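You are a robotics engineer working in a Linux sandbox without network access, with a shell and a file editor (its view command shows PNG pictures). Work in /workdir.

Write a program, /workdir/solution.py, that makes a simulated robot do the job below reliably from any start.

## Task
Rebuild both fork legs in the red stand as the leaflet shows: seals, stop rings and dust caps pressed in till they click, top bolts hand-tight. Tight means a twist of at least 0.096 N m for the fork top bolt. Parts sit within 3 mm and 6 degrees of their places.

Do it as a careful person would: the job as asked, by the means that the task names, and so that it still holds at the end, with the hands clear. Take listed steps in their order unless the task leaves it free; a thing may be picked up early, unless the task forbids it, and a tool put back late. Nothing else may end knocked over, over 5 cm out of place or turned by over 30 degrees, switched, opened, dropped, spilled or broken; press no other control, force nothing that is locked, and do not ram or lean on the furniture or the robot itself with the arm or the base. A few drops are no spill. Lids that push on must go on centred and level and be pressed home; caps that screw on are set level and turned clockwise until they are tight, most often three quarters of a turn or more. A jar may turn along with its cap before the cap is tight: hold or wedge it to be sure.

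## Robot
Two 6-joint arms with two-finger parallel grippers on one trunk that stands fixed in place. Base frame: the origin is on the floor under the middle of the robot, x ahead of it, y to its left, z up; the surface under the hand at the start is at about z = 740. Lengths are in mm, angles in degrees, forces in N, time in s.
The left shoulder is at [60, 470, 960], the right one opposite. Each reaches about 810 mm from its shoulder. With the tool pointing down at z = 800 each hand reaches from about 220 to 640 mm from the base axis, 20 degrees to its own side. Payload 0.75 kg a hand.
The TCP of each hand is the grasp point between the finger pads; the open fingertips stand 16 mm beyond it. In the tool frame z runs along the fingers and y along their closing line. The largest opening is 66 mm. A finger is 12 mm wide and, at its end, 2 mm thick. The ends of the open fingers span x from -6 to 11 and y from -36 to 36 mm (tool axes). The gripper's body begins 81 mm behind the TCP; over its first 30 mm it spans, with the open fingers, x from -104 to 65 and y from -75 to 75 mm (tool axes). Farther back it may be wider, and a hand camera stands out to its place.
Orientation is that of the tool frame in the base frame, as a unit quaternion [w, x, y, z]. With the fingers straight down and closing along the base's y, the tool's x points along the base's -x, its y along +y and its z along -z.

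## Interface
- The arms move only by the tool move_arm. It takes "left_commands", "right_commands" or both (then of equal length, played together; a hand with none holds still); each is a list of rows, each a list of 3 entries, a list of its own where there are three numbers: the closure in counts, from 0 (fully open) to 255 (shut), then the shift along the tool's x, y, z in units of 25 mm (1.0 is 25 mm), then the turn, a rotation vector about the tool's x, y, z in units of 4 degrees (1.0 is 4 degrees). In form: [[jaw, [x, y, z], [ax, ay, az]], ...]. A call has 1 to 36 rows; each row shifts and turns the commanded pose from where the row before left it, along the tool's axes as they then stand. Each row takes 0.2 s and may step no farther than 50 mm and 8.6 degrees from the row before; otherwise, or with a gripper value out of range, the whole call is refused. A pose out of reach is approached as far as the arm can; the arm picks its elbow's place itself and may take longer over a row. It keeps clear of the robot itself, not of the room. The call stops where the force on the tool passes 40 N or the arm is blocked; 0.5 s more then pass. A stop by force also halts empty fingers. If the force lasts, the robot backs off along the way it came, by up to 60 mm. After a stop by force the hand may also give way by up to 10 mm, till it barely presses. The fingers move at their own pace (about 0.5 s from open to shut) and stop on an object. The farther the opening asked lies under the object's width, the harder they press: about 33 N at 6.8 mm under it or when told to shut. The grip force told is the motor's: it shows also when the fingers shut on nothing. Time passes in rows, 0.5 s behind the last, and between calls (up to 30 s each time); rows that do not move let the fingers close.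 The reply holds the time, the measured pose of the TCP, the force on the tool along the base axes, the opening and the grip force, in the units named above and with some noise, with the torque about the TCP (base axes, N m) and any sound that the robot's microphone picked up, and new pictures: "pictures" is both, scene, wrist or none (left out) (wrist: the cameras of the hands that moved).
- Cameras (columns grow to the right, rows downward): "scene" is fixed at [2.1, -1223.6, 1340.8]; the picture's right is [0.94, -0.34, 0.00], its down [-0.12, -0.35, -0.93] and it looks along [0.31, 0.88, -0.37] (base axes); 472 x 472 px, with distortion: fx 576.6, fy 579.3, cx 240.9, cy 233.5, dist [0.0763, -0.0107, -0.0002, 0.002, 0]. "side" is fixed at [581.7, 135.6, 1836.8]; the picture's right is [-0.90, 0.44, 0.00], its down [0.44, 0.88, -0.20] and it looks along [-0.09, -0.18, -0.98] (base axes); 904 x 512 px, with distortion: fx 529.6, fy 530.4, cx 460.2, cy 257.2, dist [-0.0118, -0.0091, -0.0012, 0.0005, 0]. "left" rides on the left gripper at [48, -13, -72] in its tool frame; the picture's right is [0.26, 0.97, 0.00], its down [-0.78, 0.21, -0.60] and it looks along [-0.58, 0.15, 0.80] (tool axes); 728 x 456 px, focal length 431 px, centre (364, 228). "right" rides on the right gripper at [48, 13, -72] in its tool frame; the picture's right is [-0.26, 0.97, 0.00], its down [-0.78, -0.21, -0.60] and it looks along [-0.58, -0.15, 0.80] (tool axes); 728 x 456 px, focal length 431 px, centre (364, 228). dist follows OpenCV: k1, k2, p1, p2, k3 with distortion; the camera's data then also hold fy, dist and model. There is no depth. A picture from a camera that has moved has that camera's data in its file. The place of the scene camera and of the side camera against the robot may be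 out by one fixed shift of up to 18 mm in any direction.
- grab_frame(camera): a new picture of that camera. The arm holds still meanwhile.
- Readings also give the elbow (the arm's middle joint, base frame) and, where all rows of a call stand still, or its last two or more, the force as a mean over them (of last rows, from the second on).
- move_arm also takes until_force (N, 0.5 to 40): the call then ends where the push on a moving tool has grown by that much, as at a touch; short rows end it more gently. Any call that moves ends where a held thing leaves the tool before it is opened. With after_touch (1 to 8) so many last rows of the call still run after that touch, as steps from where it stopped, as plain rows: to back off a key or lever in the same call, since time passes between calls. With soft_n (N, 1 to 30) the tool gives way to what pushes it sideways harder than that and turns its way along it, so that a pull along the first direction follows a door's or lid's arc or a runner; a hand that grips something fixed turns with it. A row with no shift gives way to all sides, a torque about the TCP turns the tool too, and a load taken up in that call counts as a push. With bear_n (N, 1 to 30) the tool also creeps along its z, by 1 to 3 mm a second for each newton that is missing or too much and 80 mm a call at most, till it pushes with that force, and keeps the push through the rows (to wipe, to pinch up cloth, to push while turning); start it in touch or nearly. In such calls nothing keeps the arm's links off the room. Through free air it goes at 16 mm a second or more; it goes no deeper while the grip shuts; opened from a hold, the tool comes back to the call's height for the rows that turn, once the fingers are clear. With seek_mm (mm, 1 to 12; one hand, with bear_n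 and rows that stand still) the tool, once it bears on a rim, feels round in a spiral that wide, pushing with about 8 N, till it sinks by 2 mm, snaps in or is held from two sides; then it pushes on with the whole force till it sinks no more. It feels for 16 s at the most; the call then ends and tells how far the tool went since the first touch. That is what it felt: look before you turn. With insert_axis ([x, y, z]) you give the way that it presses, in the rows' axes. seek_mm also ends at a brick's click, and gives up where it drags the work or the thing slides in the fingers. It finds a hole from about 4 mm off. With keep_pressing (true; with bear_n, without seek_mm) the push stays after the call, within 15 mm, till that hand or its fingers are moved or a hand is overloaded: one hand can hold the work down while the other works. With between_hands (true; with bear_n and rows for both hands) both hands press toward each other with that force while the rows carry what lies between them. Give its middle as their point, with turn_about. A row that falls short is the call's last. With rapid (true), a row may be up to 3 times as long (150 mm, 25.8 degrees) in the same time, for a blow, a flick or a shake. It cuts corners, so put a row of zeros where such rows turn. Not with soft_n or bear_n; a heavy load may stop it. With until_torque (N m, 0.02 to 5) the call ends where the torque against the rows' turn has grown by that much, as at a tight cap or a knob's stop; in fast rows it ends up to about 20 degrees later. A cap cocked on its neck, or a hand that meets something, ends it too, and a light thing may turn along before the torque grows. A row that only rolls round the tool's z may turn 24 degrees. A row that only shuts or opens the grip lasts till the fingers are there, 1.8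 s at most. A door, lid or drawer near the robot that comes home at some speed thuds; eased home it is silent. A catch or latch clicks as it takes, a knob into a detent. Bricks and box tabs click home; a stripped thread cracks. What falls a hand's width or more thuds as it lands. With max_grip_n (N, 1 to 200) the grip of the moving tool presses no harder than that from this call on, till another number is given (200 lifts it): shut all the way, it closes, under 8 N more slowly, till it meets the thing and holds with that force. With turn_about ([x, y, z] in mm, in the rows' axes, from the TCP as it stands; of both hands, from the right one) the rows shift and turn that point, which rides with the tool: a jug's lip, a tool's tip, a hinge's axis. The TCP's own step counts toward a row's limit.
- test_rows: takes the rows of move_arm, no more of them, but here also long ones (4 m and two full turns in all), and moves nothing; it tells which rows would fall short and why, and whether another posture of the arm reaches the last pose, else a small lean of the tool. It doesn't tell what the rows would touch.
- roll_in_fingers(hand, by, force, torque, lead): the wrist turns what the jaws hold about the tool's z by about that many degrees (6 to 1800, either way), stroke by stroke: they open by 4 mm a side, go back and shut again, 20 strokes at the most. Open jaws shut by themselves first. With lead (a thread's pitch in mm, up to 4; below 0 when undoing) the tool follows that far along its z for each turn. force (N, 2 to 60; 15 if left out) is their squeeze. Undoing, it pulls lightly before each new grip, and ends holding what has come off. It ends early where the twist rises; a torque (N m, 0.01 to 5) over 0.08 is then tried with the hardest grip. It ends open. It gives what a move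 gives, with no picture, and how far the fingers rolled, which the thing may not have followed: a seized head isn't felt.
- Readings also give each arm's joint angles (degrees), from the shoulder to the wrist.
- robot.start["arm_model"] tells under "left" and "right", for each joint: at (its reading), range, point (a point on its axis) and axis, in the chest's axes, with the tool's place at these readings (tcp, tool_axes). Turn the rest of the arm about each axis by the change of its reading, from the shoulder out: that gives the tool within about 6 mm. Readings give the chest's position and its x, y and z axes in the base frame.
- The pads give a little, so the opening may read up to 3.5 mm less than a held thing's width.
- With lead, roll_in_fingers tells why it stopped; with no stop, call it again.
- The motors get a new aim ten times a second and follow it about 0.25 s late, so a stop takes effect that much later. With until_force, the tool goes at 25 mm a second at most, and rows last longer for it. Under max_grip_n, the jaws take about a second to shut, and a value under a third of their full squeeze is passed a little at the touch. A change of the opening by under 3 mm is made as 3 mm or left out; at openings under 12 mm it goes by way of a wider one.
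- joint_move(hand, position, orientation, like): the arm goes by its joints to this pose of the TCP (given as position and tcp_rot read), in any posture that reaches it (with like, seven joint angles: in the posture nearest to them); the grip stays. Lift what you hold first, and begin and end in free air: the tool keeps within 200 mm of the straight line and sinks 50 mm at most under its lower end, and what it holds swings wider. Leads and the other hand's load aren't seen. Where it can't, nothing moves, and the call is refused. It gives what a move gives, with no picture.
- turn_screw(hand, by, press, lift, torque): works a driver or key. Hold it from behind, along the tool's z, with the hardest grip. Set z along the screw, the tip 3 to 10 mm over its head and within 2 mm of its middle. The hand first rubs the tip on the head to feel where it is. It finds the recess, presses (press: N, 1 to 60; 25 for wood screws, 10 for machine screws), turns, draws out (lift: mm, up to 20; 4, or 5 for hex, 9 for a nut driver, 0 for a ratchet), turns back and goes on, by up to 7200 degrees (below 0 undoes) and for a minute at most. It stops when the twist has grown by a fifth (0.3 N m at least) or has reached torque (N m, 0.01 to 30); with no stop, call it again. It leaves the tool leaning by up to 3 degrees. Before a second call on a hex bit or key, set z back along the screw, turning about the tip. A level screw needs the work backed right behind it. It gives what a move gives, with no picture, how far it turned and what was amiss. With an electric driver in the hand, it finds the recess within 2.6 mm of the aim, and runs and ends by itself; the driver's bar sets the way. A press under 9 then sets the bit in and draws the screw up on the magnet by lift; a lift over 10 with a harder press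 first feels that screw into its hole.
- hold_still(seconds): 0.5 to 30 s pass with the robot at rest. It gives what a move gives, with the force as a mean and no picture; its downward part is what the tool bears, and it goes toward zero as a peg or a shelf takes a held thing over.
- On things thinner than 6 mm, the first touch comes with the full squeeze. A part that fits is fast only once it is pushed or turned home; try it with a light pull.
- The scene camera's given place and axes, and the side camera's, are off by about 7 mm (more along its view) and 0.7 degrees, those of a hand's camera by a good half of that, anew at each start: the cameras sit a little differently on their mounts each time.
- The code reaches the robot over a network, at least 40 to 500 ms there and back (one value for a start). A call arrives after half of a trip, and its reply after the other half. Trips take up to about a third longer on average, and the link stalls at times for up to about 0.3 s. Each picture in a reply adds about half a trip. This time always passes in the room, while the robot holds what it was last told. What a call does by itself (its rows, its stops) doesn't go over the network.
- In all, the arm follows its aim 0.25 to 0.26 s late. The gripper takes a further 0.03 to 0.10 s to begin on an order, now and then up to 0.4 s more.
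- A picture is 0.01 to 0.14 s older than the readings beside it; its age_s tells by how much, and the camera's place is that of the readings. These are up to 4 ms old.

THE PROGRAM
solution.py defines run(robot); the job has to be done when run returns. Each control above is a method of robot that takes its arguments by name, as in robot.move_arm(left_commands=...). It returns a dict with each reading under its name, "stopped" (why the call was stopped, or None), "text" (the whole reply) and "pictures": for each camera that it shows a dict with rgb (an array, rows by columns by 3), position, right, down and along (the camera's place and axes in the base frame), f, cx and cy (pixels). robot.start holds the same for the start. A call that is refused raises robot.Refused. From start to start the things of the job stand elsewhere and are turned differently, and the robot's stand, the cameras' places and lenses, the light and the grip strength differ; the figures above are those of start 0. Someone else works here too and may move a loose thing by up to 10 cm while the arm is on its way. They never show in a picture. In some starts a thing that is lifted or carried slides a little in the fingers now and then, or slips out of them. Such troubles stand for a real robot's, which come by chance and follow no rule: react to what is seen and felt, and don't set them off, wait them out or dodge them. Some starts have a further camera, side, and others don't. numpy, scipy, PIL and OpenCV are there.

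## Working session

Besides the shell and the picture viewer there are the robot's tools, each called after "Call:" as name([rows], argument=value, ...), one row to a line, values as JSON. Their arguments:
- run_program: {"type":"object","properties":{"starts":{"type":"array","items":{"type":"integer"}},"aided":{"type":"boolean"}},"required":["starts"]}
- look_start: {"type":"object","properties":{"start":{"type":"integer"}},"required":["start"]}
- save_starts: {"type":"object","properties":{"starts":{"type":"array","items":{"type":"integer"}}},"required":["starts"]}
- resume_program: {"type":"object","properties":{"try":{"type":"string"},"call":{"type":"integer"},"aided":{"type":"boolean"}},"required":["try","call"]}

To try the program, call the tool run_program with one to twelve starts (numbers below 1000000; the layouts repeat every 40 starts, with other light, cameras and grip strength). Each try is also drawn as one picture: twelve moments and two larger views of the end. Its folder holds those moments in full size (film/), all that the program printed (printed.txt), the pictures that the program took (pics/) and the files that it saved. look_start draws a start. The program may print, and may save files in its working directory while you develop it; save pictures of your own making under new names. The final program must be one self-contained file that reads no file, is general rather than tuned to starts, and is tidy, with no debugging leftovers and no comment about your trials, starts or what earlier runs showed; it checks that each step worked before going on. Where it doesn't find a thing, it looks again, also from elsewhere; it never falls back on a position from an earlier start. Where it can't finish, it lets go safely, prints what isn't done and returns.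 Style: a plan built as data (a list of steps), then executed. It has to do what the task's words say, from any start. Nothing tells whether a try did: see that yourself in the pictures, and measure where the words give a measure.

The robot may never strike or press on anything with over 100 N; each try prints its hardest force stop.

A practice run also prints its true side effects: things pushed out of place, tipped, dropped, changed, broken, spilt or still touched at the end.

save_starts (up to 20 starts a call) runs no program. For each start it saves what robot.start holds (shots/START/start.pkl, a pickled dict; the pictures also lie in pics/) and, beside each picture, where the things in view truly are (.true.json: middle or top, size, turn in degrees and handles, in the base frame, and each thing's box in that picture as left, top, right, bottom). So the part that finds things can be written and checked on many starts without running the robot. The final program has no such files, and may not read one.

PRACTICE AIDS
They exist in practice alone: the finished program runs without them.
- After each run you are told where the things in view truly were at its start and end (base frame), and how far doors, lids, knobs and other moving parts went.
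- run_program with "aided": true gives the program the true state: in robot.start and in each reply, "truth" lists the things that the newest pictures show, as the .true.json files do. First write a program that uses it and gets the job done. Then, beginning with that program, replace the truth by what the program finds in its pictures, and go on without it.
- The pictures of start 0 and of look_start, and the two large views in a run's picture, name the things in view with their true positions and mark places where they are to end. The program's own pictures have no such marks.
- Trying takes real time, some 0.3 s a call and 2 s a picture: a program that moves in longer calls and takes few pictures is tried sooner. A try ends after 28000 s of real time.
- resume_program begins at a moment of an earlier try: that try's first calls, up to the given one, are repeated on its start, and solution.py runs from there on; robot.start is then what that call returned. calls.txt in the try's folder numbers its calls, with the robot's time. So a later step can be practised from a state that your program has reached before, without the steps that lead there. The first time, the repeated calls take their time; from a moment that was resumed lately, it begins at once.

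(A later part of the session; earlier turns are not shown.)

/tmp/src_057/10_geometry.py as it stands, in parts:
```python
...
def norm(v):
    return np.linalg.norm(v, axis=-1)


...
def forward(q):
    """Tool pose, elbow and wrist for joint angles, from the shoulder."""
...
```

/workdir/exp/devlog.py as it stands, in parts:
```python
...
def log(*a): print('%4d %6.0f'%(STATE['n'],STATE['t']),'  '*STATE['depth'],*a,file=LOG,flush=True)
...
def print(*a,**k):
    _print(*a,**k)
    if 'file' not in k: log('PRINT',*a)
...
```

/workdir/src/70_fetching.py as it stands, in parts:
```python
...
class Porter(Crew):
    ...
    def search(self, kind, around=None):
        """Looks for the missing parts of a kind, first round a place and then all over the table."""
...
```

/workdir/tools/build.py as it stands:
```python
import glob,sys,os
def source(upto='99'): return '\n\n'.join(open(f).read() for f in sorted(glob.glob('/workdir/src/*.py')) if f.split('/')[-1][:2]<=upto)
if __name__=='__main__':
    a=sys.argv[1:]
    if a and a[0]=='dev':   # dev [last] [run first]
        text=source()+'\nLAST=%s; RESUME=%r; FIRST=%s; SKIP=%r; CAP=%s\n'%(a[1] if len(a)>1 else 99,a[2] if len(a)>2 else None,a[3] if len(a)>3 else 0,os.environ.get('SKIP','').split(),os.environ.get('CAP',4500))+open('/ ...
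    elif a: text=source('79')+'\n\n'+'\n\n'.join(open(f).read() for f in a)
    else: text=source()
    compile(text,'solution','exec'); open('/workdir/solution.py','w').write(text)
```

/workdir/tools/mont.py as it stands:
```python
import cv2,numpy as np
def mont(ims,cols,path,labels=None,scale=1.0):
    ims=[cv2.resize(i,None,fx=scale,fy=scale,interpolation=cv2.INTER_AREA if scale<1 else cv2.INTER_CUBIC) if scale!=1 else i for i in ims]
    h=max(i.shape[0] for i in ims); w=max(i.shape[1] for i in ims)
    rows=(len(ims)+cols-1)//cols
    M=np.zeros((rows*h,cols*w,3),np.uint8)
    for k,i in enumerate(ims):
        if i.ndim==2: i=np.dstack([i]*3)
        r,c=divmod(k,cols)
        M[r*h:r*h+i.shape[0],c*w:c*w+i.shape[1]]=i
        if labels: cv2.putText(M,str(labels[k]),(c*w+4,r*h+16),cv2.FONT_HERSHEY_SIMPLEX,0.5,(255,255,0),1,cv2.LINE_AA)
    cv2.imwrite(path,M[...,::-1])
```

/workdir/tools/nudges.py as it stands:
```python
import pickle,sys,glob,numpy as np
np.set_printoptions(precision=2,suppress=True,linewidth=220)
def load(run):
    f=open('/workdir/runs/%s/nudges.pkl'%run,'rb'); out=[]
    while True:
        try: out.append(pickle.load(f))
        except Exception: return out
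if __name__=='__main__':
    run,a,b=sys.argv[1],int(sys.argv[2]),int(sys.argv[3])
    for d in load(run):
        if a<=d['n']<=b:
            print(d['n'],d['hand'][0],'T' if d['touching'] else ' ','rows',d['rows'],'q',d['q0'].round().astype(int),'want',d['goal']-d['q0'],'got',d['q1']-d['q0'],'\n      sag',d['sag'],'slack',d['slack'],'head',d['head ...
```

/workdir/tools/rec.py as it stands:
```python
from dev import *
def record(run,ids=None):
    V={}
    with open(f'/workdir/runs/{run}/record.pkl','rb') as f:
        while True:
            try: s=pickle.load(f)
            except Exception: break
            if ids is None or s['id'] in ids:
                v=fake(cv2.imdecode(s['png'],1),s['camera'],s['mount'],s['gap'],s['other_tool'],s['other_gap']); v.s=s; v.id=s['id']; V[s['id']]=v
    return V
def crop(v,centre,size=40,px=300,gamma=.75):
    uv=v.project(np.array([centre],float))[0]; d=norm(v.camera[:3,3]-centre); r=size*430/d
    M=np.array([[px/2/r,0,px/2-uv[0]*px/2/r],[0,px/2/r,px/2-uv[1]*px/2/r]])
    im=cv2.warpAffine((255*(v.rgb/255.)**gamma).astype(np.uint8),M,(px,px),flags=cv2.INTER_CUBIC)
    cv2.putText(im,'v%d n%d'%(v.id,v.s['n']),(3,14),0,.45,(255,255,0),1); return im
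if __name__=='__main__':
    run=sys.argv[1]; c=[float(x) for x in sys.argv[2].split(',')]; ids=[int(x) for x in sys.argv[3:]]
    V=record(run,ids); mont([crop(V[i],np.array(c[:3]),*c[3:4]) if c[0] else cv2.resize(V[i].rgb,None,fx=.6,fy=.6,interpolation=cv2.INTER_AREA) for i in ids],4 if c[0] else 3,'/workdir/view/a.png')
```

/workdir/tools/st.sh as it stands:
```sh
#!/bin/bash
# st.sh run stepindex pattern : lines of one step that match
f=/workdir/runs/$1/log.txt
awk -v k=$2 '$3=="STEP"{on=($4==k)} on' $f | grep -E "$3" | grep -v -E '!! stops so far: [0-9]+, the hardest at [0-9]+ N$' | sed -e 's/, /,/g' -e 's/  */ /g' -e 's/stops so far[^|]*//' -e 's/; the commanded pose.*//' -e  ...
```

Call:
run_program(starts=[164,168,170,173,182,190,191,192,193,194], aided=true)

```text
start 164: the program ran to its end; ended at 562 s after 168 calls; force stops 0; side effects: none; picture: runs/058_start164/film.png
truly, at the start (base frame, mm): backing washer middle [377.0, 35.0, 764.0], turned -90.0 degrees; chrome fork tube middle [614.0, 125.0, 768.0], turned 0.0 degrees; damper rod middle [444.0, 80.0, 761.0], turned 0.0 degrees; short fork spring middle [554.0, 100.0, 764.0], turned 0.0 degrees; spring spacer middle [501.0, 224.0, 762.0], turned -155.0 degrees; backing washer middle [377.0, -235.0, 764.0], turned -90.0 degrees; chrome fork tube middle [614.0, -325.0, 768.0], turned -180.0 degrees; damper rod middle [444.0, -280.0, 761.0], turned 180.0 degrees; short fork spring middle [554.0, -300.0, 764.0], turned -180.0 degrees; spring spacer middle [327.0, -357.0, 753.0], turned -44.0 degrees; fork oil seal middle [500.0, 132.0, 754.0], turned 64.0 degrees; wire stop ring middle [377.0, 170.0, 764.0], turned -90.0 degrees; fork dust cap middle [426.0,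 254.0, 757.0], turned 166.0 degrees; fork top bolt middle [561.0, 264.0, 761.0], turned -139.0 degrees; fork oil seal middle [466.0, -570.0, 745.0], turned 171.0 degrees; wire stop ring middle [377.0, -370.0, 764.0], turned -90.0 degrees
truly, at the end (base frame, mm): backing washer middle [377.0, 35.0, 764.0], turned -90.0 degrees; chrome fork tube middle [614.0, 125.0, 768.0], turned 0.0 degrees; damper rod middle [444.0, 80.0, 761.0], turned 0.0 degrees; short fork spring middle [554.0, 100.0, 764.0], turned 0.0 degrees; spring spacer middle [501.0, 224.0, 762.0], turned -155.0 degrees; backing washer middle [377.0, -235.0, 764.0], turned -90.0 degrees; chrome fork tube middle [515.0, -160.0, 936.0], turned -23.0 degrees; damper rod middle [444.0, -280.0, 761.0], turned 180.0 degrees; short fork spring middle [554.0, -300.0, 764.0], turned -180.0 degrees; spring spacer middle [327.0, -357.0, 753.0], turned -44.0 degrees; fork oil seal middle [500.0, 132.0, 754.0], turned 64.0 degrees; wire stop ring middle [377.0, 170.0, 764.0], turned -90.0 degrees; fork dust cap middle [426.0, 255.0, 757.0], turned 166.0 degrees; fork top bolt middle [561.0, 264.0, 761.0], turned -139.0 degrees; fork oil seal middle [466.0, -570.0, 745.0], turned 171.0 degrees; wire stop ring middle [377.0, -370.0, 764.0], turned -90.0 degrees
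right leg, dust cap over the tube and pressed home: the cap is no longer in the right hand

start 168: the program ran to its end; ended at 608 s after 193 calls; force stops 0; side effects: none; picture: runs/058_start168/film.png
truly, at the start (base frame, mm): backing washer middle [377.0, 85.0, 764.0], turned -90.0 degrees; chrome fork tube middle [614.0, 175.0, 768.0], turned 0.0 degrees; damper rod middle [444.0, 130.0, 761.0], turned 0.0 degrees; short fork spring middle [554.0, 150.0, 764.0], turned 0.0 degrees; spring spacer middle [588.0, 353.0, 753.0], turned -171.0 degrees; backing washer middle [377.0, -185.0, 764.0], turned -90.0 degrees; chrome fork tube middle [614.0, -275.0, 768.0], turned -180.0 degrees; damper rod middle [444.0, -230.0, 761.0], turned 180.0 degrees; short fork spring middle [554.0, -250.0, 764.0], turned -180.0 degrees; spring spacer middle [555.0, -339.0, 762.0], turned -46.0 degrees; fork oil seal middle [336.0, 207.0, 753.0], turned -51.0 degrees; wire stop ring middle [377.0, 220.0, 764.0], turned -90.0 degrees; fork dust cap middle [428.0, 293.0, 757.0], turned 114.0 degrees; fork top bolt middle [395.0, 136.0, 761.0], turned -133.0 degrees; fork oil seal middle [472.0, -389.0, 754.0], turned -42.0 degrees; wire stop ring middle [377.0, -320.0, 764.0], turned -90.0 degrees
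truly, at the end (base frame, mm): backing washer middle [377.0, 85.0, 764.0], turned -90.0 degrees; chrome fork tube middle [614.0, 175.0, 768.0], turned 0.0 degrees; damper rod middle [444.0, 130.0, 761.0], turned 0.0 degrees; short fork spring middle [554.0, 150.0, 764.0], turned 0.0 degrees; spring spacer middle [588.0, 353.0, 753.0], turned -171.0 degrees; backing washer middle [377.0, -185.0, 764.0], turned -90.0 degrees; chrome fork tube middle [515.0, -110.0, 936.0], turned -11.0 degrees; damper rod middle [444.0, -230.0, 761.0], turned 180.0 degrees; short fork spring middle [554.0, -249.0, 764.0], turned 0.0 degrees; spring spacer middle [555.0, -339.0, 762.0], turned -46.0 degrees; fork oil seal middle [336.0, 207.0, 753.0], turned -51.0 degrees; wire stop ring middle [377.0, 220.0, 764.0], turned -90.0 degrees; fork dust cap middle [428.0, 293.0, 757.0], turned 114.0 degrees; fork top bolt middle [395.0, 136.0, 761.0], turned -133.0 degrees; fork oil seal middle [472.0, -389.0, 754.0], turned -42.0 degrees; wire stop ring middle [377.0, -320.0, 764.0], turned -90.0 degrees

start 170: the program ran to its end; ended at 801 s after 255 calls; force stops 1, the hardest at 40 N; side effects: none; picture: runs/058_start170/film.png
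truly, at the start (base frame, mm): backing washer middle [477.0, 85.0, 764.0], turned -90.0 degrees; chrome fork tube middle [714.0, 175.0, 768.0], turned 0.0 degrees; damper rod middle [544.0, 130.0, 761.0], turned 0.0 degrees; short fork spring middle [654.0, 150.0, 764.0], turned 0.0 degrees; spring spacer middle [626.0, 285.0, 762.0], turned 176.0 degrees; backing washer middle [477.0, -185.0, 764.0], turned -90.0 degrees; chrome fork tube middle [714.0, -275.0, 768.0], turned -180.0 degrees; damper rod middle [544.0, -230.0, 761.0], turned 180.0 degrees; short fork spring middle [654.0, -250.0, 764.0], turned 180.0 degrees; spring spacer middle [407.0, -269.0, 750.0], turned 92.0 degrees; fork oil seal middle [431.0, 140.0, 751.0], turned 75.0 degrees; wire stop ring middle [477.0, 220.0, 764.0], turned -90.0 degrees; fork dust cap middle [456.0, 305.0, 757.0], turned 61.0 degrees; fork top bolt middle [562.0, 299.0, 761.0], turned 95.0 degrees; fork oil seal middle [593.0, -215.0, 754.0], turned 36.0 degrees; wire stop ring middle [477.0, -320.0, 764.0], turned -90.0 degrees
truly, at the end (base frame, mm): backing washer middle [477.0, 85.0, 764.0], turned -90.0 degrees; chrome fork tube middle [714.0, 175.0, 768.0], turned 0.0 degrees; damper rod middle [544.0, 130.0, 761.0], turned 0.0 degrees; short fork spring middle [654.0, 150.0, 764.0], turned 0.0 degrees; spring spacer middle [626.0, 285.0, 762.0], turned 176.0 degrees; backing washer middle [477.0, -185.0, 764.0], turned -90.0 degrees; chrome fork tube middle [615.0, -110.0, 936.0], turned -28.0 degrees; damper rod middle [544.0, -230.0, 761.0], turned 180.0 degrees; short fork spring middle [654.0, -250.0, 764.0], turned -180.0 degrees; spring spacer middle [407.0, -269.0, 750.0], turned 92.0 degrees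; fork oil seal middle [431.0, 140.0, 751.0], turned 75.0 degrees; wire stop ring middle [477.0, 220.0, 764.0], turned -90.0 degrees; fork dust cap middle [456.0, 305.0, 757.0], turned 61.0 degrees; fork top bolt middle [562.0, 299.0, 761.0], turned 95.0 degrees; fork oil seal middle [593.0, -215.0, 754.0], turned 36.0 degrees; wire stop ring middle [477.0, -320.0, 764.0], turned -90.0 degrees
right leg, dust cap over the tube and pressed home: the cap has not gone into its place
right leg, dust cap over the tube and pressed home: the cap is no longer in the right hand
right leg, dust cap over the tube and pressed home: the cap is no longer in the right hand
right leg, dust cap over the tube and pressed home: the cap is no longer in the right hand

start 173: the program ran to its end; ended at 458 s after 159 calls; force stops 0; side effects: none; picture: runs/058_start173/film.png
truly, at the start (base frame, mm): backing washer middle [327.0, 35.0, 764.0], turned -90.0 degrees; chrome fork tube middle [564.0, 125.0, 768.0], turned 0.0 degrees; damper rod middle [394.0, 80.0, 761.0], turned 0.0 degrees; short fork spring middle [504.0, 100.0, 764.0], turned 0.0 degrees; spring spacer middle [450.0, 118.0, 762.0], turned -9.0 degrees; backing washer middle [327.0, -235.0, 764.0], turned -90.0 degrees; chrome fork tube middle [564.0, -325.0, 768.0], turned -180.0 degrees; damper rod middle [394.0, -280.0, 761.0], turned 180.0 degrees; short fork spring middle [504.0, -300.0, 764.0], turned 180.0 degrees; spring spacer middle [458.0, -568.0, 753.0], turned -8.0 degrees; fork oil seal middle [315.0, 122.0, 754.0], turned 31.0 degrees; wire stop ring middle [327.0, 170.0, 764.0], turned -90.0 degrees; fork dust cap middle [341.0, 244.0, 757.0], turned -70.0 degrees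; fork top bolt middle [448.0, 57.0, 761.0], turned -127.0 degrees; fork oil seal middle [419.0, -411.0, 754.0], turned 162.0 degrees; wire stop ring middle [327.0, -370.0, 764.0], turned -90.0 degrees
truly, at the end (base frame, mm): backing washer middle [327.0, 35.0, 764.0], turned -90.0 degrees; chrome fork tube middle [564.0, 125.0, 768.0], turned 0.0 degrees; damper rod middle [394.0, 80.0, 761.0], turned 0.0 degrees; short fork spring middle [504.0, 100.0, 764.0], turned 0.0 degrees; spring spacer middle [450.0, 118.0, 762.0], turned -9.0 degrees; backing washer middle [327.0, -235.0, 764.0], turned -90.0 degrees; chrome fork tube middle [465.0, -160.0, 936.0], turned -36.0 degrees; damper rod middle [394.0, -280.0, 761.0], turned 180.0 degrees; short fork spring middle [504.0, -300.0, 764.0], turned -180.0 degrees; spring spacer middle [458.0, -568.0, 753.0], turned -8.0 degrees; fork oil seal middle [315.0, 122.0, 754.0], turned 31.0 degrees; wire stop ring middle [327.0, 170.0, 764.0], turned -90.0 degrees; fork dust cap middle [341.0, 244.0, 757.0], turned -70.0 degrees; fork top bolt middle [448.0, 57.0, 761.0], turned -127.0 degrees; fork oil seal middle [419.0, -411.0, 754.0], turned 162.0 degrees; wire stop ring middle [327.0, -370.0, 764.0], turned -90.0 degrees

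start 182: the program ran to its end; ended at 617 s after 189 calls; force stops 0; side effects: none; picture: runs/058_start182/film.png
truly, at the start (base frame, mm): backing washer middle [477.0, 85.0, 764.0], turned -90.0 degrees; chrome fork tube middle [714.0, 175.0, 768.0], turned 0.0 degrees; damper rod middle [544.0, 130.0, 761.0], turned 0.0 degrees; short fork spring middle [654.0, 150.0, 764.0], turned 0.0 degrees; spring spacer middle [576.0, 248.0, 762.0], turned -78.0 degrees; backing washer middle [477.0, -185.0, 764.0], turned -90.0 degrees; chrome fork tube middle [714.0, -275.0, 768.0], turned -180.0 degrees; damper rod middle [544.0, -230.0, 761.0], turned 180.0 degrees; short fork spring middle [654.0, -250.0, 764.0], turned 180.0 degrees; spring spacer middle [425.0, -426.0, 753.0], turned -172.0 degrees; fork oil seal middle [479.0, -125.0, 754.0], turned -131.0 degrees; wire stop ring middle [477.0, 220.0, 764.0], turned -90.0 degrees; fork dust cap middle [487.0, 22.0, 757.0], turned 118.0 degrees; fork top bolt middle [627.0, 243.0, 761.0], turned 14.0 degrees; fork oil seal middle [599.0, -255.0, 754.0], turned 145.0 degrees; wire stop ring middle [477.0, -320.0, 764.0], turned -90.0 degrees
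truly, at the end (base frame, mm): backing washer middle [477.0, 85.0, 764.0], turned -90.0 degrees; chrome fork tube middle [714.0, 175.0, 768.0], turned 0.0 degrees; damper rod middle [544.0, 130.0, 761.0], turned 0.0 degrees; short fork spring middle [654.0, 150.0, 764.0], turned 0.0 degrees; spring spacer middle [576.0, 248.0, 762.0], turned -78.0 degrees; backing washer middle [477.0, -185.0, 764.0], turned -90.0 degrees; chrome fork tube middle [615.0, -110.0, 936.0], turned 23.0 degrees; damper rod middle [544.0, -230.0, 761.0], turned 180.0 degrees; short fork spring middle [654.0, -250.0, 764.0], turned 180.0 degrees; spring spacer middle [425.0, -426.0, 753.0], turned -172.0 degrees; fork oil seal middle [479.0, -125.0, 754.0], turned -131.0 degrees; wire stop ring middle [477.0, 220.0, 764.0], turned -90.0 degrees; fork dust cap middle [487.0, 22.0, 757.0], turned 118.0 degrees; fork top bolt middle [627.0, 243.0, 761.0], turned 14.0 degrees; fork oil seal middle [599.0, -255.0, 754.0], turned 145.0 degrees; wire stop ring middle [477.0, -320.0, 764.0], turned -90.0 degrees
right leg, dust cap over the tube and pressed home: the cap has not gone into its place

start 190: the program ran to its end; ended at 802 s after 299 calls; force stops 0; side effects: fork wiper is still touched; picture: runs/058_start190/film.png
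truly, at the start (base frame, mm): backing washer middle [427.0, 85.0, 764.0], turned -90.0 degrees; chrome fork tube middle [664.0, 175.0, 768.0], turned 0.0 degrees; damper rod middle [494.0, 130.0, 761.0], turned 0.0 degrees; short fork spring middle [604.0, 150.0, 764.0], turned 0.0 degrees; spring spacer middle [561.0, 268.0, 762.0], turned -62.0 degrees; backing washer middle [427.0, -185.0, 764.0], turned -90.0 degrees; chrome fork tube middle [664.0, -275.0, 768.0], turned -180.0 degrees; damper rod middle [494.0, -230.0, 761.0], turned 180.0 degrees; short fork spring middle [604.0, -250.0, 764.0], turned 180.0 degrees; spring spacer middle [356.0, -254.0, 750.0], turned 93.0 degrees; fork oil seal middle [432.0, 184.0, 754.0], turned 82.0 degrees; wire stop ring middle [427.0, 220.0, 764.0], turned -90.0 degrees; fork dust cap middle [395.0, 287.0, 757.0], turned -169.0 degrees; fork top bolt middle [541.0, 198.0, 761.0], turned 93.0 degrees; fork oil seal middle [386.0, -327.0, 753.0], turned 71.0 degrees; wire stop ring middle [427.0, -320.0, 764.0], turned -90.0 degrees
truly, at the end (base frame, mm): backing washer middle [427.0, 85.0, 764.0], turned -90.0 degrees; chrome fork tube middle [664.0, 175.0, 768.0], turned 0.0 degrees; damper rod middle [494.0, 130.0, 761.0], turned 0.0 degrees; short fork spring middle [604.0, 150.0, 764.0], turned 0.0 degrees; spring spacer middle [561.0, 268.0, 762.0], turned -62.0 degrees; backing washer middle [427.0, -185.0, 764.0], turned -90.0 degrees; chrome fork tube middle [565.0, -110.0, 936.0], turned -14.0 degrees; damper rod middle [494.0, -230.0, 761.0], turned 180.0 degrees; short fork spring middle [604.0, -250.0, 764.0], turned 180.0 degrees; spring spacer middle [356.0, -254.0, 750.0], turned 93.0 degrees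; fork oil seal middle [432.0, 184.0, 754.0], turned 82.0 degrees; wire stop ring middle [427.0, 220.0, 764.0], turned -90.0 degrees; fork dust cap middle [395.0, 287.0, 757.0], turned -169.0 degrees; fork top bolt middle [541.0, 198.0, 761.0], turned 93.0 degrees; fork oil seal middle [386.0, -327.0, 753.0], turned 71.0 degrees; wire stop ring middle [427.0, -320.0, 764.0], turned -90.0 degrees
right leg, dust cap over the tube and pressed home: the cap has not gone into its place
right leg, dust cap over the tube and pressed home: the cap is not where it was

start 191: the program ran to its end; ended at 614 s after 177 calls; force stops 0; side effects: none; picture: runs/058_start191/film.png
truly, at the start (base frame, mm): backing washer middle [327.0, 135.0, 764.0], turned -90.0 degrees; chrome fork tube middle [564.0, 225.0, 768.0], turned 0.0 degrees; damper rod middle [394.0, 180.0, 761.0], turned 0.0 degrees; short fork spring middle [504.0, 200.0, 764.0], turned 0.0 degrees; spring spacer middle [459.0, 316.0, 762.0], turned 156.0 degrees; backing washer middle [327.0, -135.0, 764.0], turned -90.0 degrees; chrome fork tube middle [564.0, -225.0, 768.0], turned -180.0 degrees; damper rod middle [394.0, -180.0, 761.0], turned 180.0 degrees; short fork spring middle [504.0, -200.0, 764.0], turned -180.0 degrees; spring spacer middle [519.0, -310.0, 762.0], turned 163.0 degrees; fork oil seal middle [296.0, 217.0, 754.0], turned -81.0 degrees; wire stop ring middle [327.0, 270.0, 764.0], turned -90.0 degrees; fork dust cap middle [385.0, 355.0, 757.0], turned 175.0 degrees; fork top bolt middle [308.0, 87.0, 761.0], turned 161.0 degrees; fork oil seal middle [291.0, -219.0, 754.0], turned -54.0 degrees; wire stop ring middle [327.0, -270.0, 764.0], turned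 -90.0 degrees
truly, at the end (base frame, mm): backing washer middle [327.0, 135.0, 764.0], turned -90.0 degrees; chrome fork tube middle [564.0, 225.0, 768.0], turned 0.0 degrees; damper rod middle [394.0, 180.0, 761.0], turned 0.0 degrees; short fork spring middle [504.0, 200.0, 764.0], turned 0.0 degrees; spring spacer middle [459.0, 316.0, 762.0], turned 156.0 degrees; backing washer middle [327.0, -135.0, 764.0], turned -90.0 degrees; chrome fork tube middle [465.0, -60.0, 936.0], turned -7.0 degrees; damper rod middle [394.0, -180.0, 761.0], turned 180.0 degrees; short fork spring middle [504.0, -200.0, 764.0], turned -180.0 degrees; spring spacer middle [519.0, -310.0, 762.0], turned 163.0 degrees; fork oil seal middle [296.0, 217.0, 754.0], turned -81.0 degrees; fork dust cap middle [385.0, 355.0, 757.0], turned 175.0 degrees; fork top bolt middle [308.0, 87.0, 761.0], turned 161.0 degrees; fork oil seal middle [291.0, -219.0, 754.0], turned -54.0 degrees; wire stop ring middle [327.0, -270.0, 764.0], turned -90.0 degrees; fork dust cap middle [465.0, -60.0, 964.0], turned -72.0 degrees
finding the parts: the left hand's views of the tray do not agree

start 192: the program ran to its end; ended at 633 s after 219 calls; force stops 0; side effects: none; picture: runs/058_start192/film.png
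truly, at the start (base frame, mm): backing washer middle [327.0, 135.0, 764.0], turned -90.0 degrees; chrome fork tube middle [564.0, 225.0, 768.0], turned 0.0 degrees; damper rod middle [394.0, 180.0, 761.0], turned 0.0 degrees; short fork spring middle [504.0, 200.0, 764.0], turned 0.0 degrees; spring spacer middle [461.0, 220.0, 762.0], turned -176.0 degrees; backing washer middle [327.0, -135.0, 764.0], turned -90.0 degrees; chrome fork tube middle [564.0, -225.0, 768.0], turned -180.0 degrees; damper rod middle [394.0, -180.0, 761.0], turned 180.0 degrees; short fork spring middle [504.0, -200.0, 764.0], turned -180.0 degrees; spring spacer middle [372.0, -256.0, 762.0], turned 146.0 degrees; fork oil seal middle [418.0, 342.0, 754.0], turned 140.0 degrees; wire stop ring middle [327.0, 270.0, 764.0], turned -90.0 degrees; fork dust cap middle [305.0, 349.0, 757.0], turned -83.0 degrees; fork top bolt middle [462.0, 163.0, 761.0], turned 166.0 degrees; fork oil seal middle [465.0, -355.0, 754.0], turned -4.0 degrees; wire stop ring middle [327.0, -270.0, 764.0], turned -90.0 degrees
truly, at the end (base frame, mm): backing washer middle [327.0, 135.0, 764.0], turned -90.0 degrees; chrome fork tube middle [465.0, 60.0, 936.0], turned 83.0 degrees; damper rod middle [393.0, 180.0, 761.0], turned 0.0 degrees; short fork spring middle [504.0, 200.0, 764.0], turned 0.0 degrees; spring spacer middle [461.0, 220.0, 762.0], turned -176.0 degrees; backing washer middle [327.0, -135.0, 764.0], turned -90.0 degrees; chrome fork tube middle [564.0, -225.0, 768.0], turned -180.0 degrees; damper rod middle [394.0, -180.0, 761.0], turned 180.0 degrees; short fork spring middle [504.0, -200.0, 764.0], turned -180.0 degrees; spring spacer middle [372.0, -256.0, 762.0], turned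 146.0 degrees; fork oil seal middle [418.0, 342.0, 754.0], turned 140.0 degrees; wire stop ring middle [327.0, 270.0, 764.0], turned -90.0 degrees; fork dust cap middle [465.0, 60.0, 964.0], turned -18.0 degrees; fork top bolt middle [462.0, 163.0, 761.0], turned 166.0 degrees; fork oil seal middle [465.0, -355.0, 754.0], turned -4.0 degrees; wire stop ring middle [327.0, -270.0, 764.0], turned -90.0 degrees
left leg, dust cap over the tube and pressed home: the cap has not gone into its place
left leg, dust cap over the tube and pressed home: the cap is no longer in the left hand

start 193: the program ran to its end; ended at 805 s after 243 calls; force stops 0; side effects: none; picture: runs/058_start193/film.png
truly, at the start (base frame, mm): backing washer middle [377.0, 185.0, 764.0], turned -90.0 degrees; chrome fork tube middle [614.0, 275.0, 768.0], turned 0.0 degrees; damper rod middle [444.0, 230.0, 761.0], turned 0.0 degrees; short fork spring middle [554.0, 250.0, 764.0], turned 0.0 degrees; spring spacer middle [566.0, 352.0, 762.0], turned 95.0 degrees; backing washer middle [377.0, -85.0, 764.0], turned -90.0 degrees; chrome fork tube middle [614.0, -175.0, 768.0], turned -180.0 degrees; damper rod middle [444.0, -130.0, 761.0], turned 180.0 degrees; short fork spring middle [554.0, -150.0, 764.0], turned 180.0 degrees; spring spacer middle [439.0, -352.0, 753.0], turned 100.0 degrees; fork oil seal middle [335.0, 191.0, 752.0], turned -102.0 degrees; wire stop ring middle [377.0, 320.0, 764.0], turned -90.0 degrees; fork dust cap middle [444.0, 397.0, 757.0], turned -96.0 degrees; fork top bolt middle [360.0, 408.0, 761.0], turned -121.0 degrees; fork oil seal middle [506.0, -229.0, 754.0], turned -86.0 degrees; wire stop ring middle [377.0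, -220.0, 764.0], turned -90.0 degrees
truly, at the end (base frame, mm): backing washer middle [377.0, 185.0, 764.0], turned -90.0 degrees; chrome fork tube middle [515.0, 110.0, 936.0], turned 113.0 degrees; damper rod middle [444.0, 230.0, 761.0], turned 0.0 degrees; short fork spring middle [554.0, 250.0, 764.0], turned 0.0 degrees; spring spacer middle [566.0, 352.0, 762.0], turned 95.0 degrees; backing washer middle [377.0, -85.0, 764.0], turned -90.0 degrees; chrome fork tube middle [614.0, -175.0, 768.0], turned 180.0 degrees; damper rod middle [444.0, -130.0, 761.0], turned 180.0 degrees; short fork spring middle [554.0, -150.0, 764.0], turned 180.0 degrees; spring spacer middle [439.0, -352.0, 753.0], turned 100.0 degrees; fork oil seal middle [335.0, 191.0, 752.0], turned -102.0 degrees; wire stop ring middle [377.0, 320.0, 764.0], turned -90.0 degrees; fork dust cap middle [520.0, 113.0, 1070.0], turned -26.0 degrees; fork top bolt middle [360.0, 408.0, 761.0], turned -121.0 degrees; fork oil seal middle [506.0, -229.0, 754.0], turned -86.0 degrees; wire stop ring middle [377.0, -220.0, 764.0], turned -90.0 degrees
left leg, dust cap over the tube and pressed home: the cap has not gone into its place
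left leg, dust cap over the tube and pressed home: the cap is no longer in the left hand
left leg, dust cap over the tube and pressed home: the cap is no longer in the left hand
left leg, dust cap over the tube and pressed home: the cap is no longer in the left hand

start 194: the program ran to its end; ended at 519 s after 173 calls; force stops 0; side effects: none; picture: runs/058_start194/film.png
truly, at the start (base frame, mm): backing washer middle [377.0, 185.0, 764.0], turned -90.0 degrees; chrome fork tube middle [614.0, 275.0, 768.0], turned 0.0 degrees; damper rod middle [443.0, 230.0, 761.0], turned 0.0 degrees; short fork spring middle [554.0, 250.0, 764.0], turned 0.0 degrees; spring spacer middle [363.0, 418.0, 762.0], turned -100.0 degrees; backing washer middle [377.0, -85.0, 764.0], turned -90.0 degrees; chrome fork tube middle [614.0, -175.0, 768.0], turned -180.0 degrees; damper rod middle [444.0, -130.0, 761.0], turned 180.0 degrees; short fork spring middle [554.0, -150.0, 764.0], turned -180.0 degrees; spring spacer middle [484.0, -159.0, 762.0], turned 27.0 degrees; fork oil seal middle [499.0, 268.0, 754.0], turned 135.0 degrees; wire stop ring middle [377.0, 320.0, 764.0], turned -90.0 degrees; fork dust cap middle [429.0, 403.0, 757.0], turned 54.0 degrees; fork top bolt middle [681.0, 344.0, 753.0], turned -86.0 degrees; fork oil seal middle [366.0, -183.0, 754.0], turned -45.0 degrees; wire stop ring middle [377.0, -220.0, 764.0], turned -90.0 degrees
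truly, at the end (base frame, mm): backing washer middle [377.0, 185.0, 764.0], turned -90.0 degrees; chrome fork tube middle [515.0, 110.0, 936.0], turned 113.0 degrees; damper rod middle [443.0, 230.0, 761.0], turned 0.0 degrees; short fork spring middle [554.0, 250.0, 764.0], turned 0.0 degrees; spring spacer middle [363.0, 418.0, 762.0], turned -100.0 degrees; backing washer middle [377.0, -85.0, 764.0], turned -90.0 degrees; chrome fork tube middle [614.0, -175.0, 768.0], turned -180.0 degrees; damper rod middle [444.0, -130.0, 761.0], turned 180.0 degrees; short fork spring middle [554.0, -150.0, 764.0], turned -180.0 degrees; spring spacer middle [484.0, -159.0, 762.0], turned 27.0 degrees; fork oil seal middle [499.0, 268.0, 754.0], turned 135.0 degrees; wire stop ring middle [377.0, 320.0, 764.0], turned -90.0 degrees; fork dust cap middle [515.0, 110.0, 964.0], turned -44.0 degrees; fork top bolt middle [681.0, 344.0, 753.0], turned -86.0 degrees; fork oil seal middle [366.0, -183.0, 754.0], turned -45.0 degrees; wire stop ring middle [377.0, -220.0, 764.0], turned -90.0 degrees
```

```bash
cd /workdir; cat > tools/capflow.py <<'E'
import re,sys,glob,numpy as np
# one short line per event of the cap step
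for d in sorted(sum([glob.glob('/workdir/runs/%s*/log.txt'%a) for a in sys.argv[1:]],[])):
    L=open(d).read().split('\n'); kind=None; out=[]
    for i,l in enumerate(L):
        w=l.split()
        if len(w)>5 and w[2]=='STEP':
            kind=w[5]; y=60 if w[4]=='left' else -60
            if kind=='cap': out.append('\n  %s:'%w[4][0])
        if kind!='cap': continue
        if '< slip_on' in l or '< enter' in l:
            g=[k for k in L[max(i-14,0):i] if '< gauge' in k][-1]
            m=re.search(r'held (\[.*?\])\^(\[.*?\]) tip (\[.*?\])',g); t=eval(m[3]); a=eval(m[2])
            gs=[re.search(r'gap ([\d.]+) force ([\d.]+)',k.split('->')[1]).expand(r'\1/\2') for k in L[i-2:i] if 'set_gap' in k and '< slip' in l]
            out.append('%s%s@%s(e%.1f z%.1f t%.0f)%s'%('S' if 'slip' in l else 'E',w[-1][0],w[0],np.hypot(t[0]-465,t[1]-y),t[2]-1066,np.hypot(*a[:2]),gs[-1] if gs else ''))
        elif '< lower' in l: out.append('low'+w[-1][0])
        elif '> bring_over' in l: out.append('bring')
        elif '> set_down' in l: out.append('down')
        elif '> take' in l: out.append('take')
        elif '< centre' in l and w[-1]=='False': out.append('cenF')
        elif '< find_cap' in l: out.append('cap'+w[-1][0])
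        elif '< find_perched' in l: out.append('perch'+w[-1][0])
        elif 'set_gap' in l and ' 39 ' in l.replace('39.00','39') and 'slip_on' not in L[i+1]: out.append('clasp'+re.search(r'gap ([\d.]+) force ([\d.]+)',l.split('->')[1]).expand(r'\1/\2'))
        elif 'PRINT' in l: out.append('[%s@%s]'%(l.split(': ')[-1][8:26],w[0]))
        elif 'DONE' in l: out.append('DONE')
    print(d.split('/')[-2][4:],' '.join(out))
E
python3 tools/capflow.py 058
```

```text
start164 
  r: take [is no longer in th@113] take bring ST@144(e0.4 z-1.2 t3)39.7/0.0 capT capT DONE
start168 
  r: take bring SF@154(e1.9 z2.4 t3) ST@169(e0.8 z0.0 t2)39.3/0.1 capT capT DONE
start170 
  r: take bring SF@138(e0.9 z5.4 t1) SF@152(e0.8 z4.1 t1) SF@164(e1.1 z6.0 t1) SF@173(e0.5 z5.3 t1) ST@189(e0.9 z2.8 t1)38.7/0.1 capF perchT [has not gone into @197] clasp39.4/1.9 [is no longer in th@204] capF perchT clasp39.4/0.1 [is no longer in th@214] capF perchT clasp39.2/0.6 [is no longer in th@223] capF perchT take
start173 
  r: take bring SF@125(e0.9 z0.0 t3)43.6/33.2 ET@134(e0.9 z-4.9 t2) lowT capT capT DONE
start182 
  r: take bring ST@135(e0.1 z3.3 t0)39.4/0.9 capF perchT [has not gone into @142] clasp43.1/23.0 bring ET@164(e1.2 z-5.3 t1) lowT capT capT DONE
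start190 
  r: take bring SF@135(e1.8 z4.0 t2) SF@145(e1.4 z4.9 t1) SF@155(e1.2 z4.1 t1) SF@171(e0.7 z5.5 t1) ST@186(e1.7 z3.7 t1)39.3/0.0 capF perchT [has not gone into @193] clasp41.5/12.8 bring down [is not where it wa@209] take bring SF@235(e0.6 z5.7 t1) SF@249(e1.2 z1.8 t1)42.2/16.2 cenF
start191 
  r: take bring ST@150(e0.8 z0.4 t2)38.7/0.0 capT capT DONE
start192 
  l: take bring ST@123(e0.7 z0.8 t1)40.3/6.0 capF perchT [has not gone into @129] clasp42.9/18.2 bring bring ET@168(e1.0 z-5.0 t7) lowF down [is no longer in th@175] capF perchT clasp43.9/29.3 bring ET@197(e0.5 z-9.9 t3) lowT capT capT DONE
start193 
  l: take bring ST@145(e0.1 z-2.2 t7)39.4/2.3 capF perchT [has not gone into @151] clasp40.6/8.3 [is no longer in th@157] capF perchT clasp39.4/1.9 [is no longer in th@168] capF perchT clasp39.7/0.9 [is no longer in th@177] capF perchT take
start194 
  l: take bring SF@140(e0.7 z0.4 t0)43.6/26.3 ET@151(e0.9 z-6.0 t1) lowT capT capT DONE
```

```bash
cd /workdir; W=150 tools/st.sh 058_start190 4 'slip_on|dip|PRINT|!!|< gauge|settle|glide|travel' | sed -e 's/held \[[^]]*\]//' | sed -n '8,26p'; grep -E '^ 1(2[0-9]|3[0-5]) .*(fit \(.*tube top|travel)' runs/058_start190/log.txt | cut -c1-200;  grep -E '^ 13[45] .*fit' runs/058_start190/log.txt | cut -c1-200; grep -E '^ 1(4[2-9]|5[0-9]|6[0-9]) .*(fit \(|refit)' runs/058_start193/log.txt | cut -c1-170 | awk 'NR%3==0' | head -12
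```

```text
126  travel left gap 66/0 F [-2,1,-2] miss [-0.3,0.5,0.3,0.4,-0.1,-0.3]
127  < gauge -> True ^[1.2,1.4] tip [466.4,-61.3,1090.8] TRUE far
128  glide right miss [0.5,0.6,-2.7] gap 42.2/3.1 F [10,6,3] ^[-0.2,0.1]
129  < gauge -> True ^[-0.2,0.3] tip [465.4,-59.4,1072.5] TRUE far
131  settle right -> True 2 calls,miss [0.1,-0.1,-0] above 4.8
132  < gauge -> True ^[-0,0.1] tip [464.4,-60.4,1070.5] TRUE far
132  > slip_on (right left) 0.00
133  dip 7.53 point [464.9,-61.6,1069.5] gap 42.2/2.9 F [4,2,3] ^[0,0.5]
134  dip 4 point [464.5,-61,1069.7] gap 42.2/3 F [9,6,5] ^[0.1,0.3]
135  < gauge -> True ^[1.8,-0.4] tip [463.2,-60.1,1070] TRUE far
135  < slip_on -> False
136  glide right miss [-1.8,-1.5,0.6] gap 42.2/3.4 F [0,-1,-2] ^[1.8,-0.1]
137  < gauge -> True ^[0.9,0.7] tip [462,-62.8,1088.4] TRUE far
138  glide right miss [-0.8,-1,-2.1] gap 42.2/2.8 F [-2,-1,-5] ^[0.3,0.4]
139  < gauge -> True ^[0.4,-0] tip [464.2,-61.1,1073.2] TRUE far
141  settle right -> True 2 calls,miss [-0.1,0.1,-0] above 8.1
142  < gauge -> True ^[0.2,-0.1] tip [463.8,-60.7,1074.2] TRUE far
142  > slip_on (right left) 0.20
143  dip 11.21 point [464.9,-60.7,1071.4] gap 42.2/2.6 F [-3,-2,-2] ^[0.4,-0.1]
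 125    417       travel right -> None | q [32, 26, 55, 14, 57, 155] gap 42.2/2.7 F [4, 2, -2] held [466.9, -60.1, 1094.2]^[0.2, 0.5, 57.3] miss [-0.1, 0.5, 0.3, 0.1, -0.3, -0.5]
 126    424       travel left -> None | q [-41, 33, 79, -139, 31, -37] gap 66.0/0.0 F [-2, 1, -2] miss [-0.3, 0.5, 0.3, 0.4, -0.1, -0.3]
 127    425         fit (v47) tube top moved [0.3, 0.0, -0.1] turn 0.0 share 0.66 75
 127    425         fit (v48) tube top moved [0.3, -0.3, -0.4] turn 0.0 share 0.71 122
 135    440           fit (v53 v54) cap moved [-0.9, 0.7, 0.4] turn 2.8 share 0.54 210
 135    440           fit (v53 v54) cap moved [-0.7, 1.0, 0.1] turn 7.0 share 0.55 214
 135    440           fit (v53 v54) cap moved [0.2, 1.1, -1.4] turn 15.4 share 0.50 193
 151    480           fit (v57) leg moved [-0.7, 0.9, 0.6] turn 0.0 share 0.79 41
 151    480           fit (v55 v56) cap moved [-0.2, -1.6, -0.3] turn 4.9 share 0.42 194
 151    480         refit (v55 v56) cap -> (cap@[468.2, 63.1, 1071.1]^[14.7, 13.1, 53.8] 0.70) TRUE [468.0, 63.0, 1070.0] tilt 24 yaw -22.0
 162    513           fit (v59) tube top moved [-0.1, -1.1, -0.3] turn 0.0 share 0.50 88
 164    517           refit (v59 v60) cap -> (cap@[464.9, 61.6, 1067.8]^[3.6, 2.4, 57.1] 0.61) TRUE [470.0, 63.0, 1070.0] tilt 32 yaw -26.0
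 164    517             fit (v59) cap moved [5.8, 3.6, -2.4] turn 2.3 share 0.85 215
 164    517           refit (v59) cap -> (cap@[464.8, 58.8, 1072.0]^[14.0, 19.8, 51.9] 0.62) TRUE [470.0, 63.0, 1070.0] tilt 32 yaw -26.0
```

```bash
cd /workdir/tools; cat > two.py <<'E'
from rec import *
import rec
ims=[]
for run,c,ids in [("058_start190",(465,-60,1070),(47,48,53,54)),("058_start193",(465,60,1070),(53,54,55,56)),("058_start193",(465,60,1070),(57,58,59,60))]:
    V=record(run,ids); ims+=[crop(V[i],np.array(c),38,gamma=.6) for i in ids]
mont(ims,4,'/workdir/view/a.png')
E
OMP_NUM_THREADS=1 timeout 100 python3 two.py
```

```text
(no output)
```

View /workdir/view/a.png

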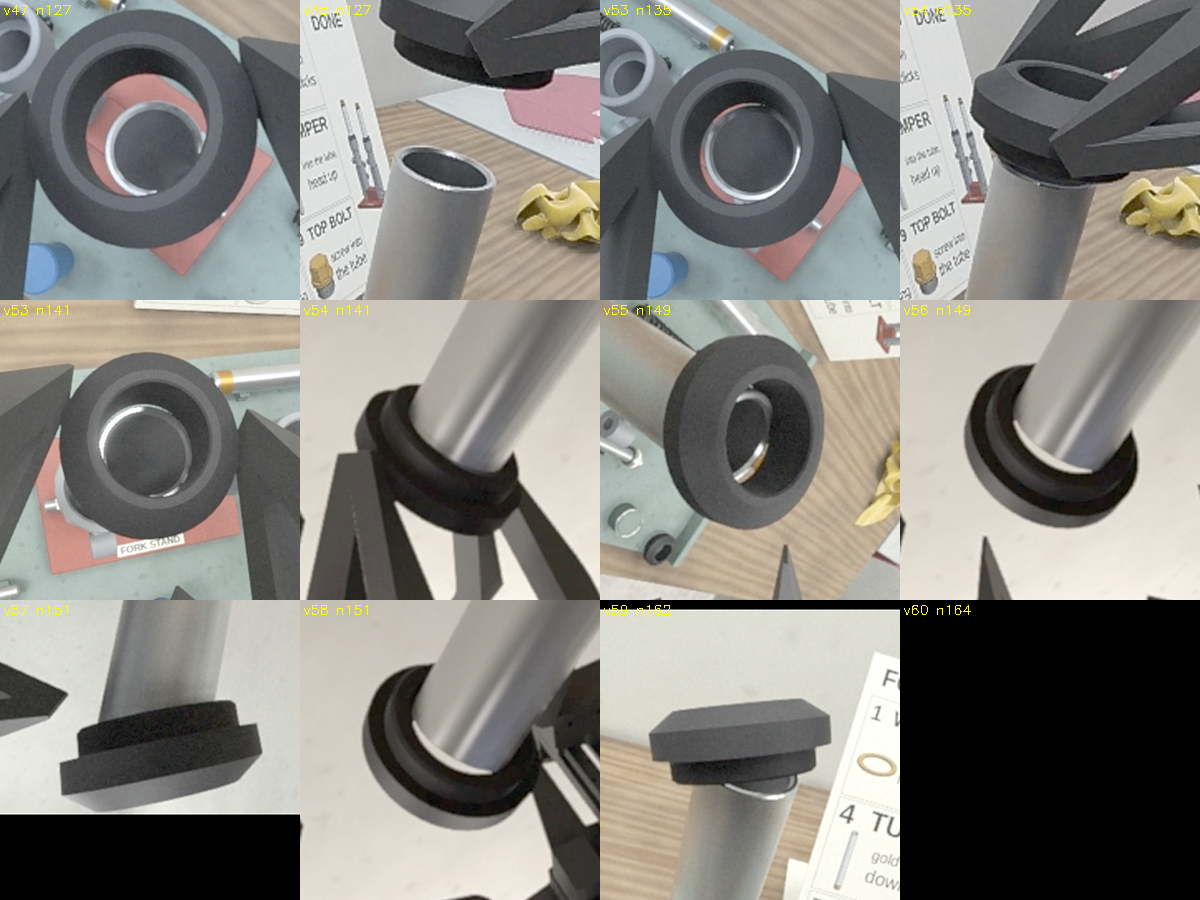

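```bash
cd /workdir/tools; cat > band.py <<'E'
from dev import *
import glob
for d in sorted(glob.glob('/workdir/runs/05[78]*/nudges.pkl')):
    R=[]
    with open(d,'rb') as f:
        while True:
            try: R.append(pickle.load(f))
            except Exception: break
    for hand in ('left','right'):
        rows=[]
        for r in R:
            if r['hand']!=hand or r['touching'] or r['held']=='tube': continue
            way=np.sign((r['goal']-r['prev'])[1]); mv=(r['q1']-r['q0'])[1]
            if abs((r['goal']-r['prev'])[1])*r['rows']<.05 or mv*way<.05: continue
            lead=r['goal'][1]+r['sag'][1]+way*r['slack'][1]-r['q1'][1]
            p,e,w=forward(r['q1']); reach=(norm(w[:2])*.6+norm(p[:2,3])*.4)
            rows.append((way,reach,lead,r['rows']))
        rows=np.array(rows)
        if len(rows)<40: continue
        s=''
        for lo,hi in ((0,400),(400,500),(500,560),(560,700)):
            m=(rows[:,1]>lo)&(rows[:,1]<=hi); up=rows[m&(rows[:,0]<0),2]; dn=rows[m&(rows[:,0]>0),2]
            s+=' | %5.2f %5.2f (%2d,%2d)'%(np.median(up) if len(up) else np.nan,np.median(dn) if len(dn) else np.nan,len(up),len(dn))
        print(d.split('/')[-2][2:],hand[0],s,' slack %.2f'%[r for r in R if r['hand']==hand][-1]['slack'][1])
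E
OMP_NUM_THREADS=1 timeout 200 python3 band.py; cd ..; python3 tools/nudges.py 058_start190 125 146 | cut -c1-200
```

```text
7_start161 l  | -0.87  0.62 ( 9, 7) | -1.40  0.58 ( 6, 3) | -2.01  0.29 ( 3,13) | -2.41  0.15 ( 1, 3)  slack 0.98
7_start164 l  | -0.65  0.63 ( 4, 1) | -1.53  1.55 ( 4, 4) | -1.70  0.70 ( 4, 7) | -2.03  0.57 ( 5,11)  slack 1.22
7_start168 l  | -0.93  0.82 ( 5,11) | -1.14  0.26 ( 2, 6) | -1.66  0.47 (11, 8) | -2.14 -0.07 ( 4, 6)  slack 1.06
7_start168 r  | -0.96   nan ( 9, 0) | -1.42  0.72 ( 6,14) | -1.91  0.11 ( 1, 7) |   nan  0.18 ( 0, 3)  slack 0.94
7_start170 r  | -0.37   nan ( 3, 0) | -1.94  0.73 ( 4, 7) | -1.77  0.77 (10, 8) | -2.10  0.64 ( 4, 8)  slack 1.01
7_start171 r  | -0.95  0.21 ( 7, 4) | -1.67  0.46 ( 4,14) | -2.02  0.25 ( 3, 5) | -2.12  0.35 ( 1, 2)  slack 0.95
7_start173 l  | -0.88  1.13 ( 7, 4) | -1.43  0.82 ( 5, 5) | -2.02  0.49 (11,12) |   nan  0.15 ( 0, 5)  slack 0.98
7_start173 r  | -1.08  0.51 ( 8,11) | -1.64  0.37 ( 5,14) |   nan  0.29 ( 0, 2) |   nan   nan ( 0, 0)  slack 0.84
7_start182 r  | -0.90   nan ( 3, 0) | -1.56  0.60 ( 5,12) | -1.59  0.75 (15, 5) | -1.91  0.46 (19,15)  slack 1.11
7_start189 r  | -0.60   nan ( 6, 0) | -1.45  0.33 ( 6,12) | -1.99  0.24 ( 3, 6) | -1.78  0.35 ( 2, 5)  slack 1.00
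8_start168 r  | -1.07  0.71 ( 6, 1) | -1.30  0.46 ( 7,14) | -2.10  0.00 ( 4, 4) |   nan  0.11 ( 0, 5)  slack 0.86
8_start170 r  | -0.47  0.96 ( 2, 1) | -2.00  0.58 ( 5, 2) | -1.66  0.78 ( 7,17) | -1.91  0.69 ( 7, 6)  slack 0.99
8_start190 r  | -0.75  0.78 ( 3, 5) | -1.84  0.50 ( 6, 9) | -1.97  0.54 (11, 6) |   nan  0.54 ( 0, 6)  slack 0.96
8_start192 l  | -0.87  1.10 ( 2, 4) | -1.61  0.63 (15,13) | -1.71  0.50 ( 1, 8) |   nan   nan ( 0, 0)  slack 1.13
8_start193 l  | -0.84  0.79 ( 5, 2) | -1.58  0.60 (14,17) | -2.18  0.40 ( 3, 8) |   nan  0.32 ( 0, 2)  slack 0.97
125 l   rows 26 q [  1 -26  95  -1  75   1] want [ -41.37   57.65  -16.32 -138.75  -44.02  -38.06] got [ -41.64   58.15  -16.04 -138.37  -44.15  -38.36] 
      sag [-0.27 -0.25 -0.19  0.26 -0.11 -0.23] slack [0.16 0.98 0.34 0.12 0.17 0.1 ] head [ 1 -1  1  1  1  1] F [-2.  1. -2.]
127 r   rows 5 q [ 32  26  55  13  57 155] want [ 0.05 -1.95  7.06  1.78 -6.63 -2.15] got [ 0.16 -1.92  7.58  1.59 -7.35 -2.15] 
      sag [-0.05 -0.51 -0.15  0.02 -0.26 -0.  ] slack [0.19 0.92 0.31 0.07 0.26 0.1 ] head [ 1 -1  1  1 -1 -1] F [10.  6.  3.]
129 r   rows 1 q [ 32  24  62  15  50 153] want [ 0.   -0.39  0.48 -0.1   0.    0.03] got [-0.1  -0.24  0.58  0.01  0.09 -0.19] 
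      sag [-0.05 -0.53 -0.41  0.11  0.09 -0.  ] slack [0.19 0.92 0.31 0.07 0.26 0.1 ] head [ 1 -1  1  1 -1 -1] F [18. 12.  7.]
130 r   rows 1 q [ 32  24  63  15  50 153] want [ 0.    0.    0.    0.3  -0.17  0.  ] got [-0.04 -0.06  0.23  0.61 -0.4  -0.29] 
      sag [-0.05 -0.6  -0.46  0.07  0.09  0.08] slack [0.19 0.92 0.31 0.1  0.26 0.15] head [ 1 -1  1 -1 -1  1] F [5. 5. 0.]
132 r T rows 5 q [ 32  24  63  16  49 153] want [0.  0.7 0.  0.  0.  0. ] got [ 0.    0.04  0.   -0.51  0.08  0.38] 
      sag [-0.05 -0.6  -0.46 -0.03  0.21  0.08] slack [0.19 0.92 0.31 0.07 0.26 0.15] head [ 1 -1  1  1 -1  1] F [4. 2. 3.]
133 r T rows 4 q [ 32  24  63  15  49 153] want [0.   0.37 0.   0.   0.   0.  ] got [ 0.   -0.    0.01  0.26 -0.   -0.04] 
      sag [-0.05 -0.6  -0.46 -0.03  0.21  0.08] slack [0.19 0.92 0.31 0.07 0.26 0.15] head [ 1  1  1  1 -1  1] F [9. 6. 5.]
135 r T rows 5 q [ 32  24  63  16  49 153] want [ 0.    0.36 -4.02 -0.81  3.51  1.32] got [-0.03  0.   -3.7  -0.9   3.82  1.15] 
      sag [-0.05 -0.6  -0.46 -0.03  0.21  0.08] slack [0.19 0.92 0.31 0.07 0.26 0.15] head [ 1  1  1  1 -1  1] F [ 0. -1. -2.]
137 r   rows 4 q [ 32  24  60  15  53 154] want [ 0.06 -0.1   3.29  1.   -4.15 -1.46] got [ 0.04 -0.11  3.45  0.8  -3.79 -1.48] 
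      sag [-0.05 -0.6  -0.46 -0.03  0.21  0.08] slack [0.19 0.92 0.31 0.07 0.26 0.15] head [ 1  1 -1 -1  1  1] F [-2. -1. -5.]
139 r   rows 1 q [ 32  24  63  15  49 153] want [ 0.    0.    0.    0.19  0.   -0.08] got [ 0.02  0.   -0.07 -0.08  0.01 -0.13] 
      sag [-0.04 -0.6  -0.54  0.03  0.03  0.08] slack [0.19 0.92 0.31 0.11 0.26 0.14] head [ 1  1  1  1 -1 -1] F [-5. -3. -7.]
140 r   rows 1 q [ 32  24  63  15  49 153] want [ 0.    0.    0.    0.19  0.06 -0.05] got [-0.04 -0.04 -0.01  0.3   0.08 -0.23] 
      sag [-0.04 -0.6  -0.54  0.19  0.03  0.11] slack [0.19 0.92 0.31 0.11 0.26 0.14] head [ 1  1  1  1 -1 -1] F [9. 6. 3.]
142 r T rows 7 q [ 32  24  63  16  49 152] want [0.   1.04 0.   0.   0.   0.  ] got [-0.01  0.25  0.07 -0.13 -0.24  0.35] 
      sag [-0.04 -0.6  -0.54  0.14  0.03  0.2 ] slack [0.19 0.92 0.31 0.11 0.26 0.14] head [ 1  1  1  1  1 -1] F [-3. -2. -2.]
143 r T rows 4 q [ 32  24  63  15  49 153] want [0.   0.37 0.   0.   0.   0.  ] got [ 0.02  0.02  0.02  0.26  0.29 -0.34] 
      sag [-0.04 -0.6  -0.54  0.14  0.03  0.2 ] slack [0.19 0.92 0.31 0.11 0.26 0.14] head [ 1  1  1  1  1 -1] F [-10.  -5.  -8.]
145 r T rows 5 q [ 32  24  63  16  50 152] want [ 0.    0.36 -3.84 -0.78  3.34  1.27] got [-0.02 -0.   -3.76 -0.52  3.52  1.04] 
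      sag [-0.04 -0.6  -0.54  0.14  0.03  0.2 ] slack [0.19 0.92 0.31 0.11 0.26 0.14] head [ 1  1  1  1  1 -1] F [ 2.  1. -0.]
```

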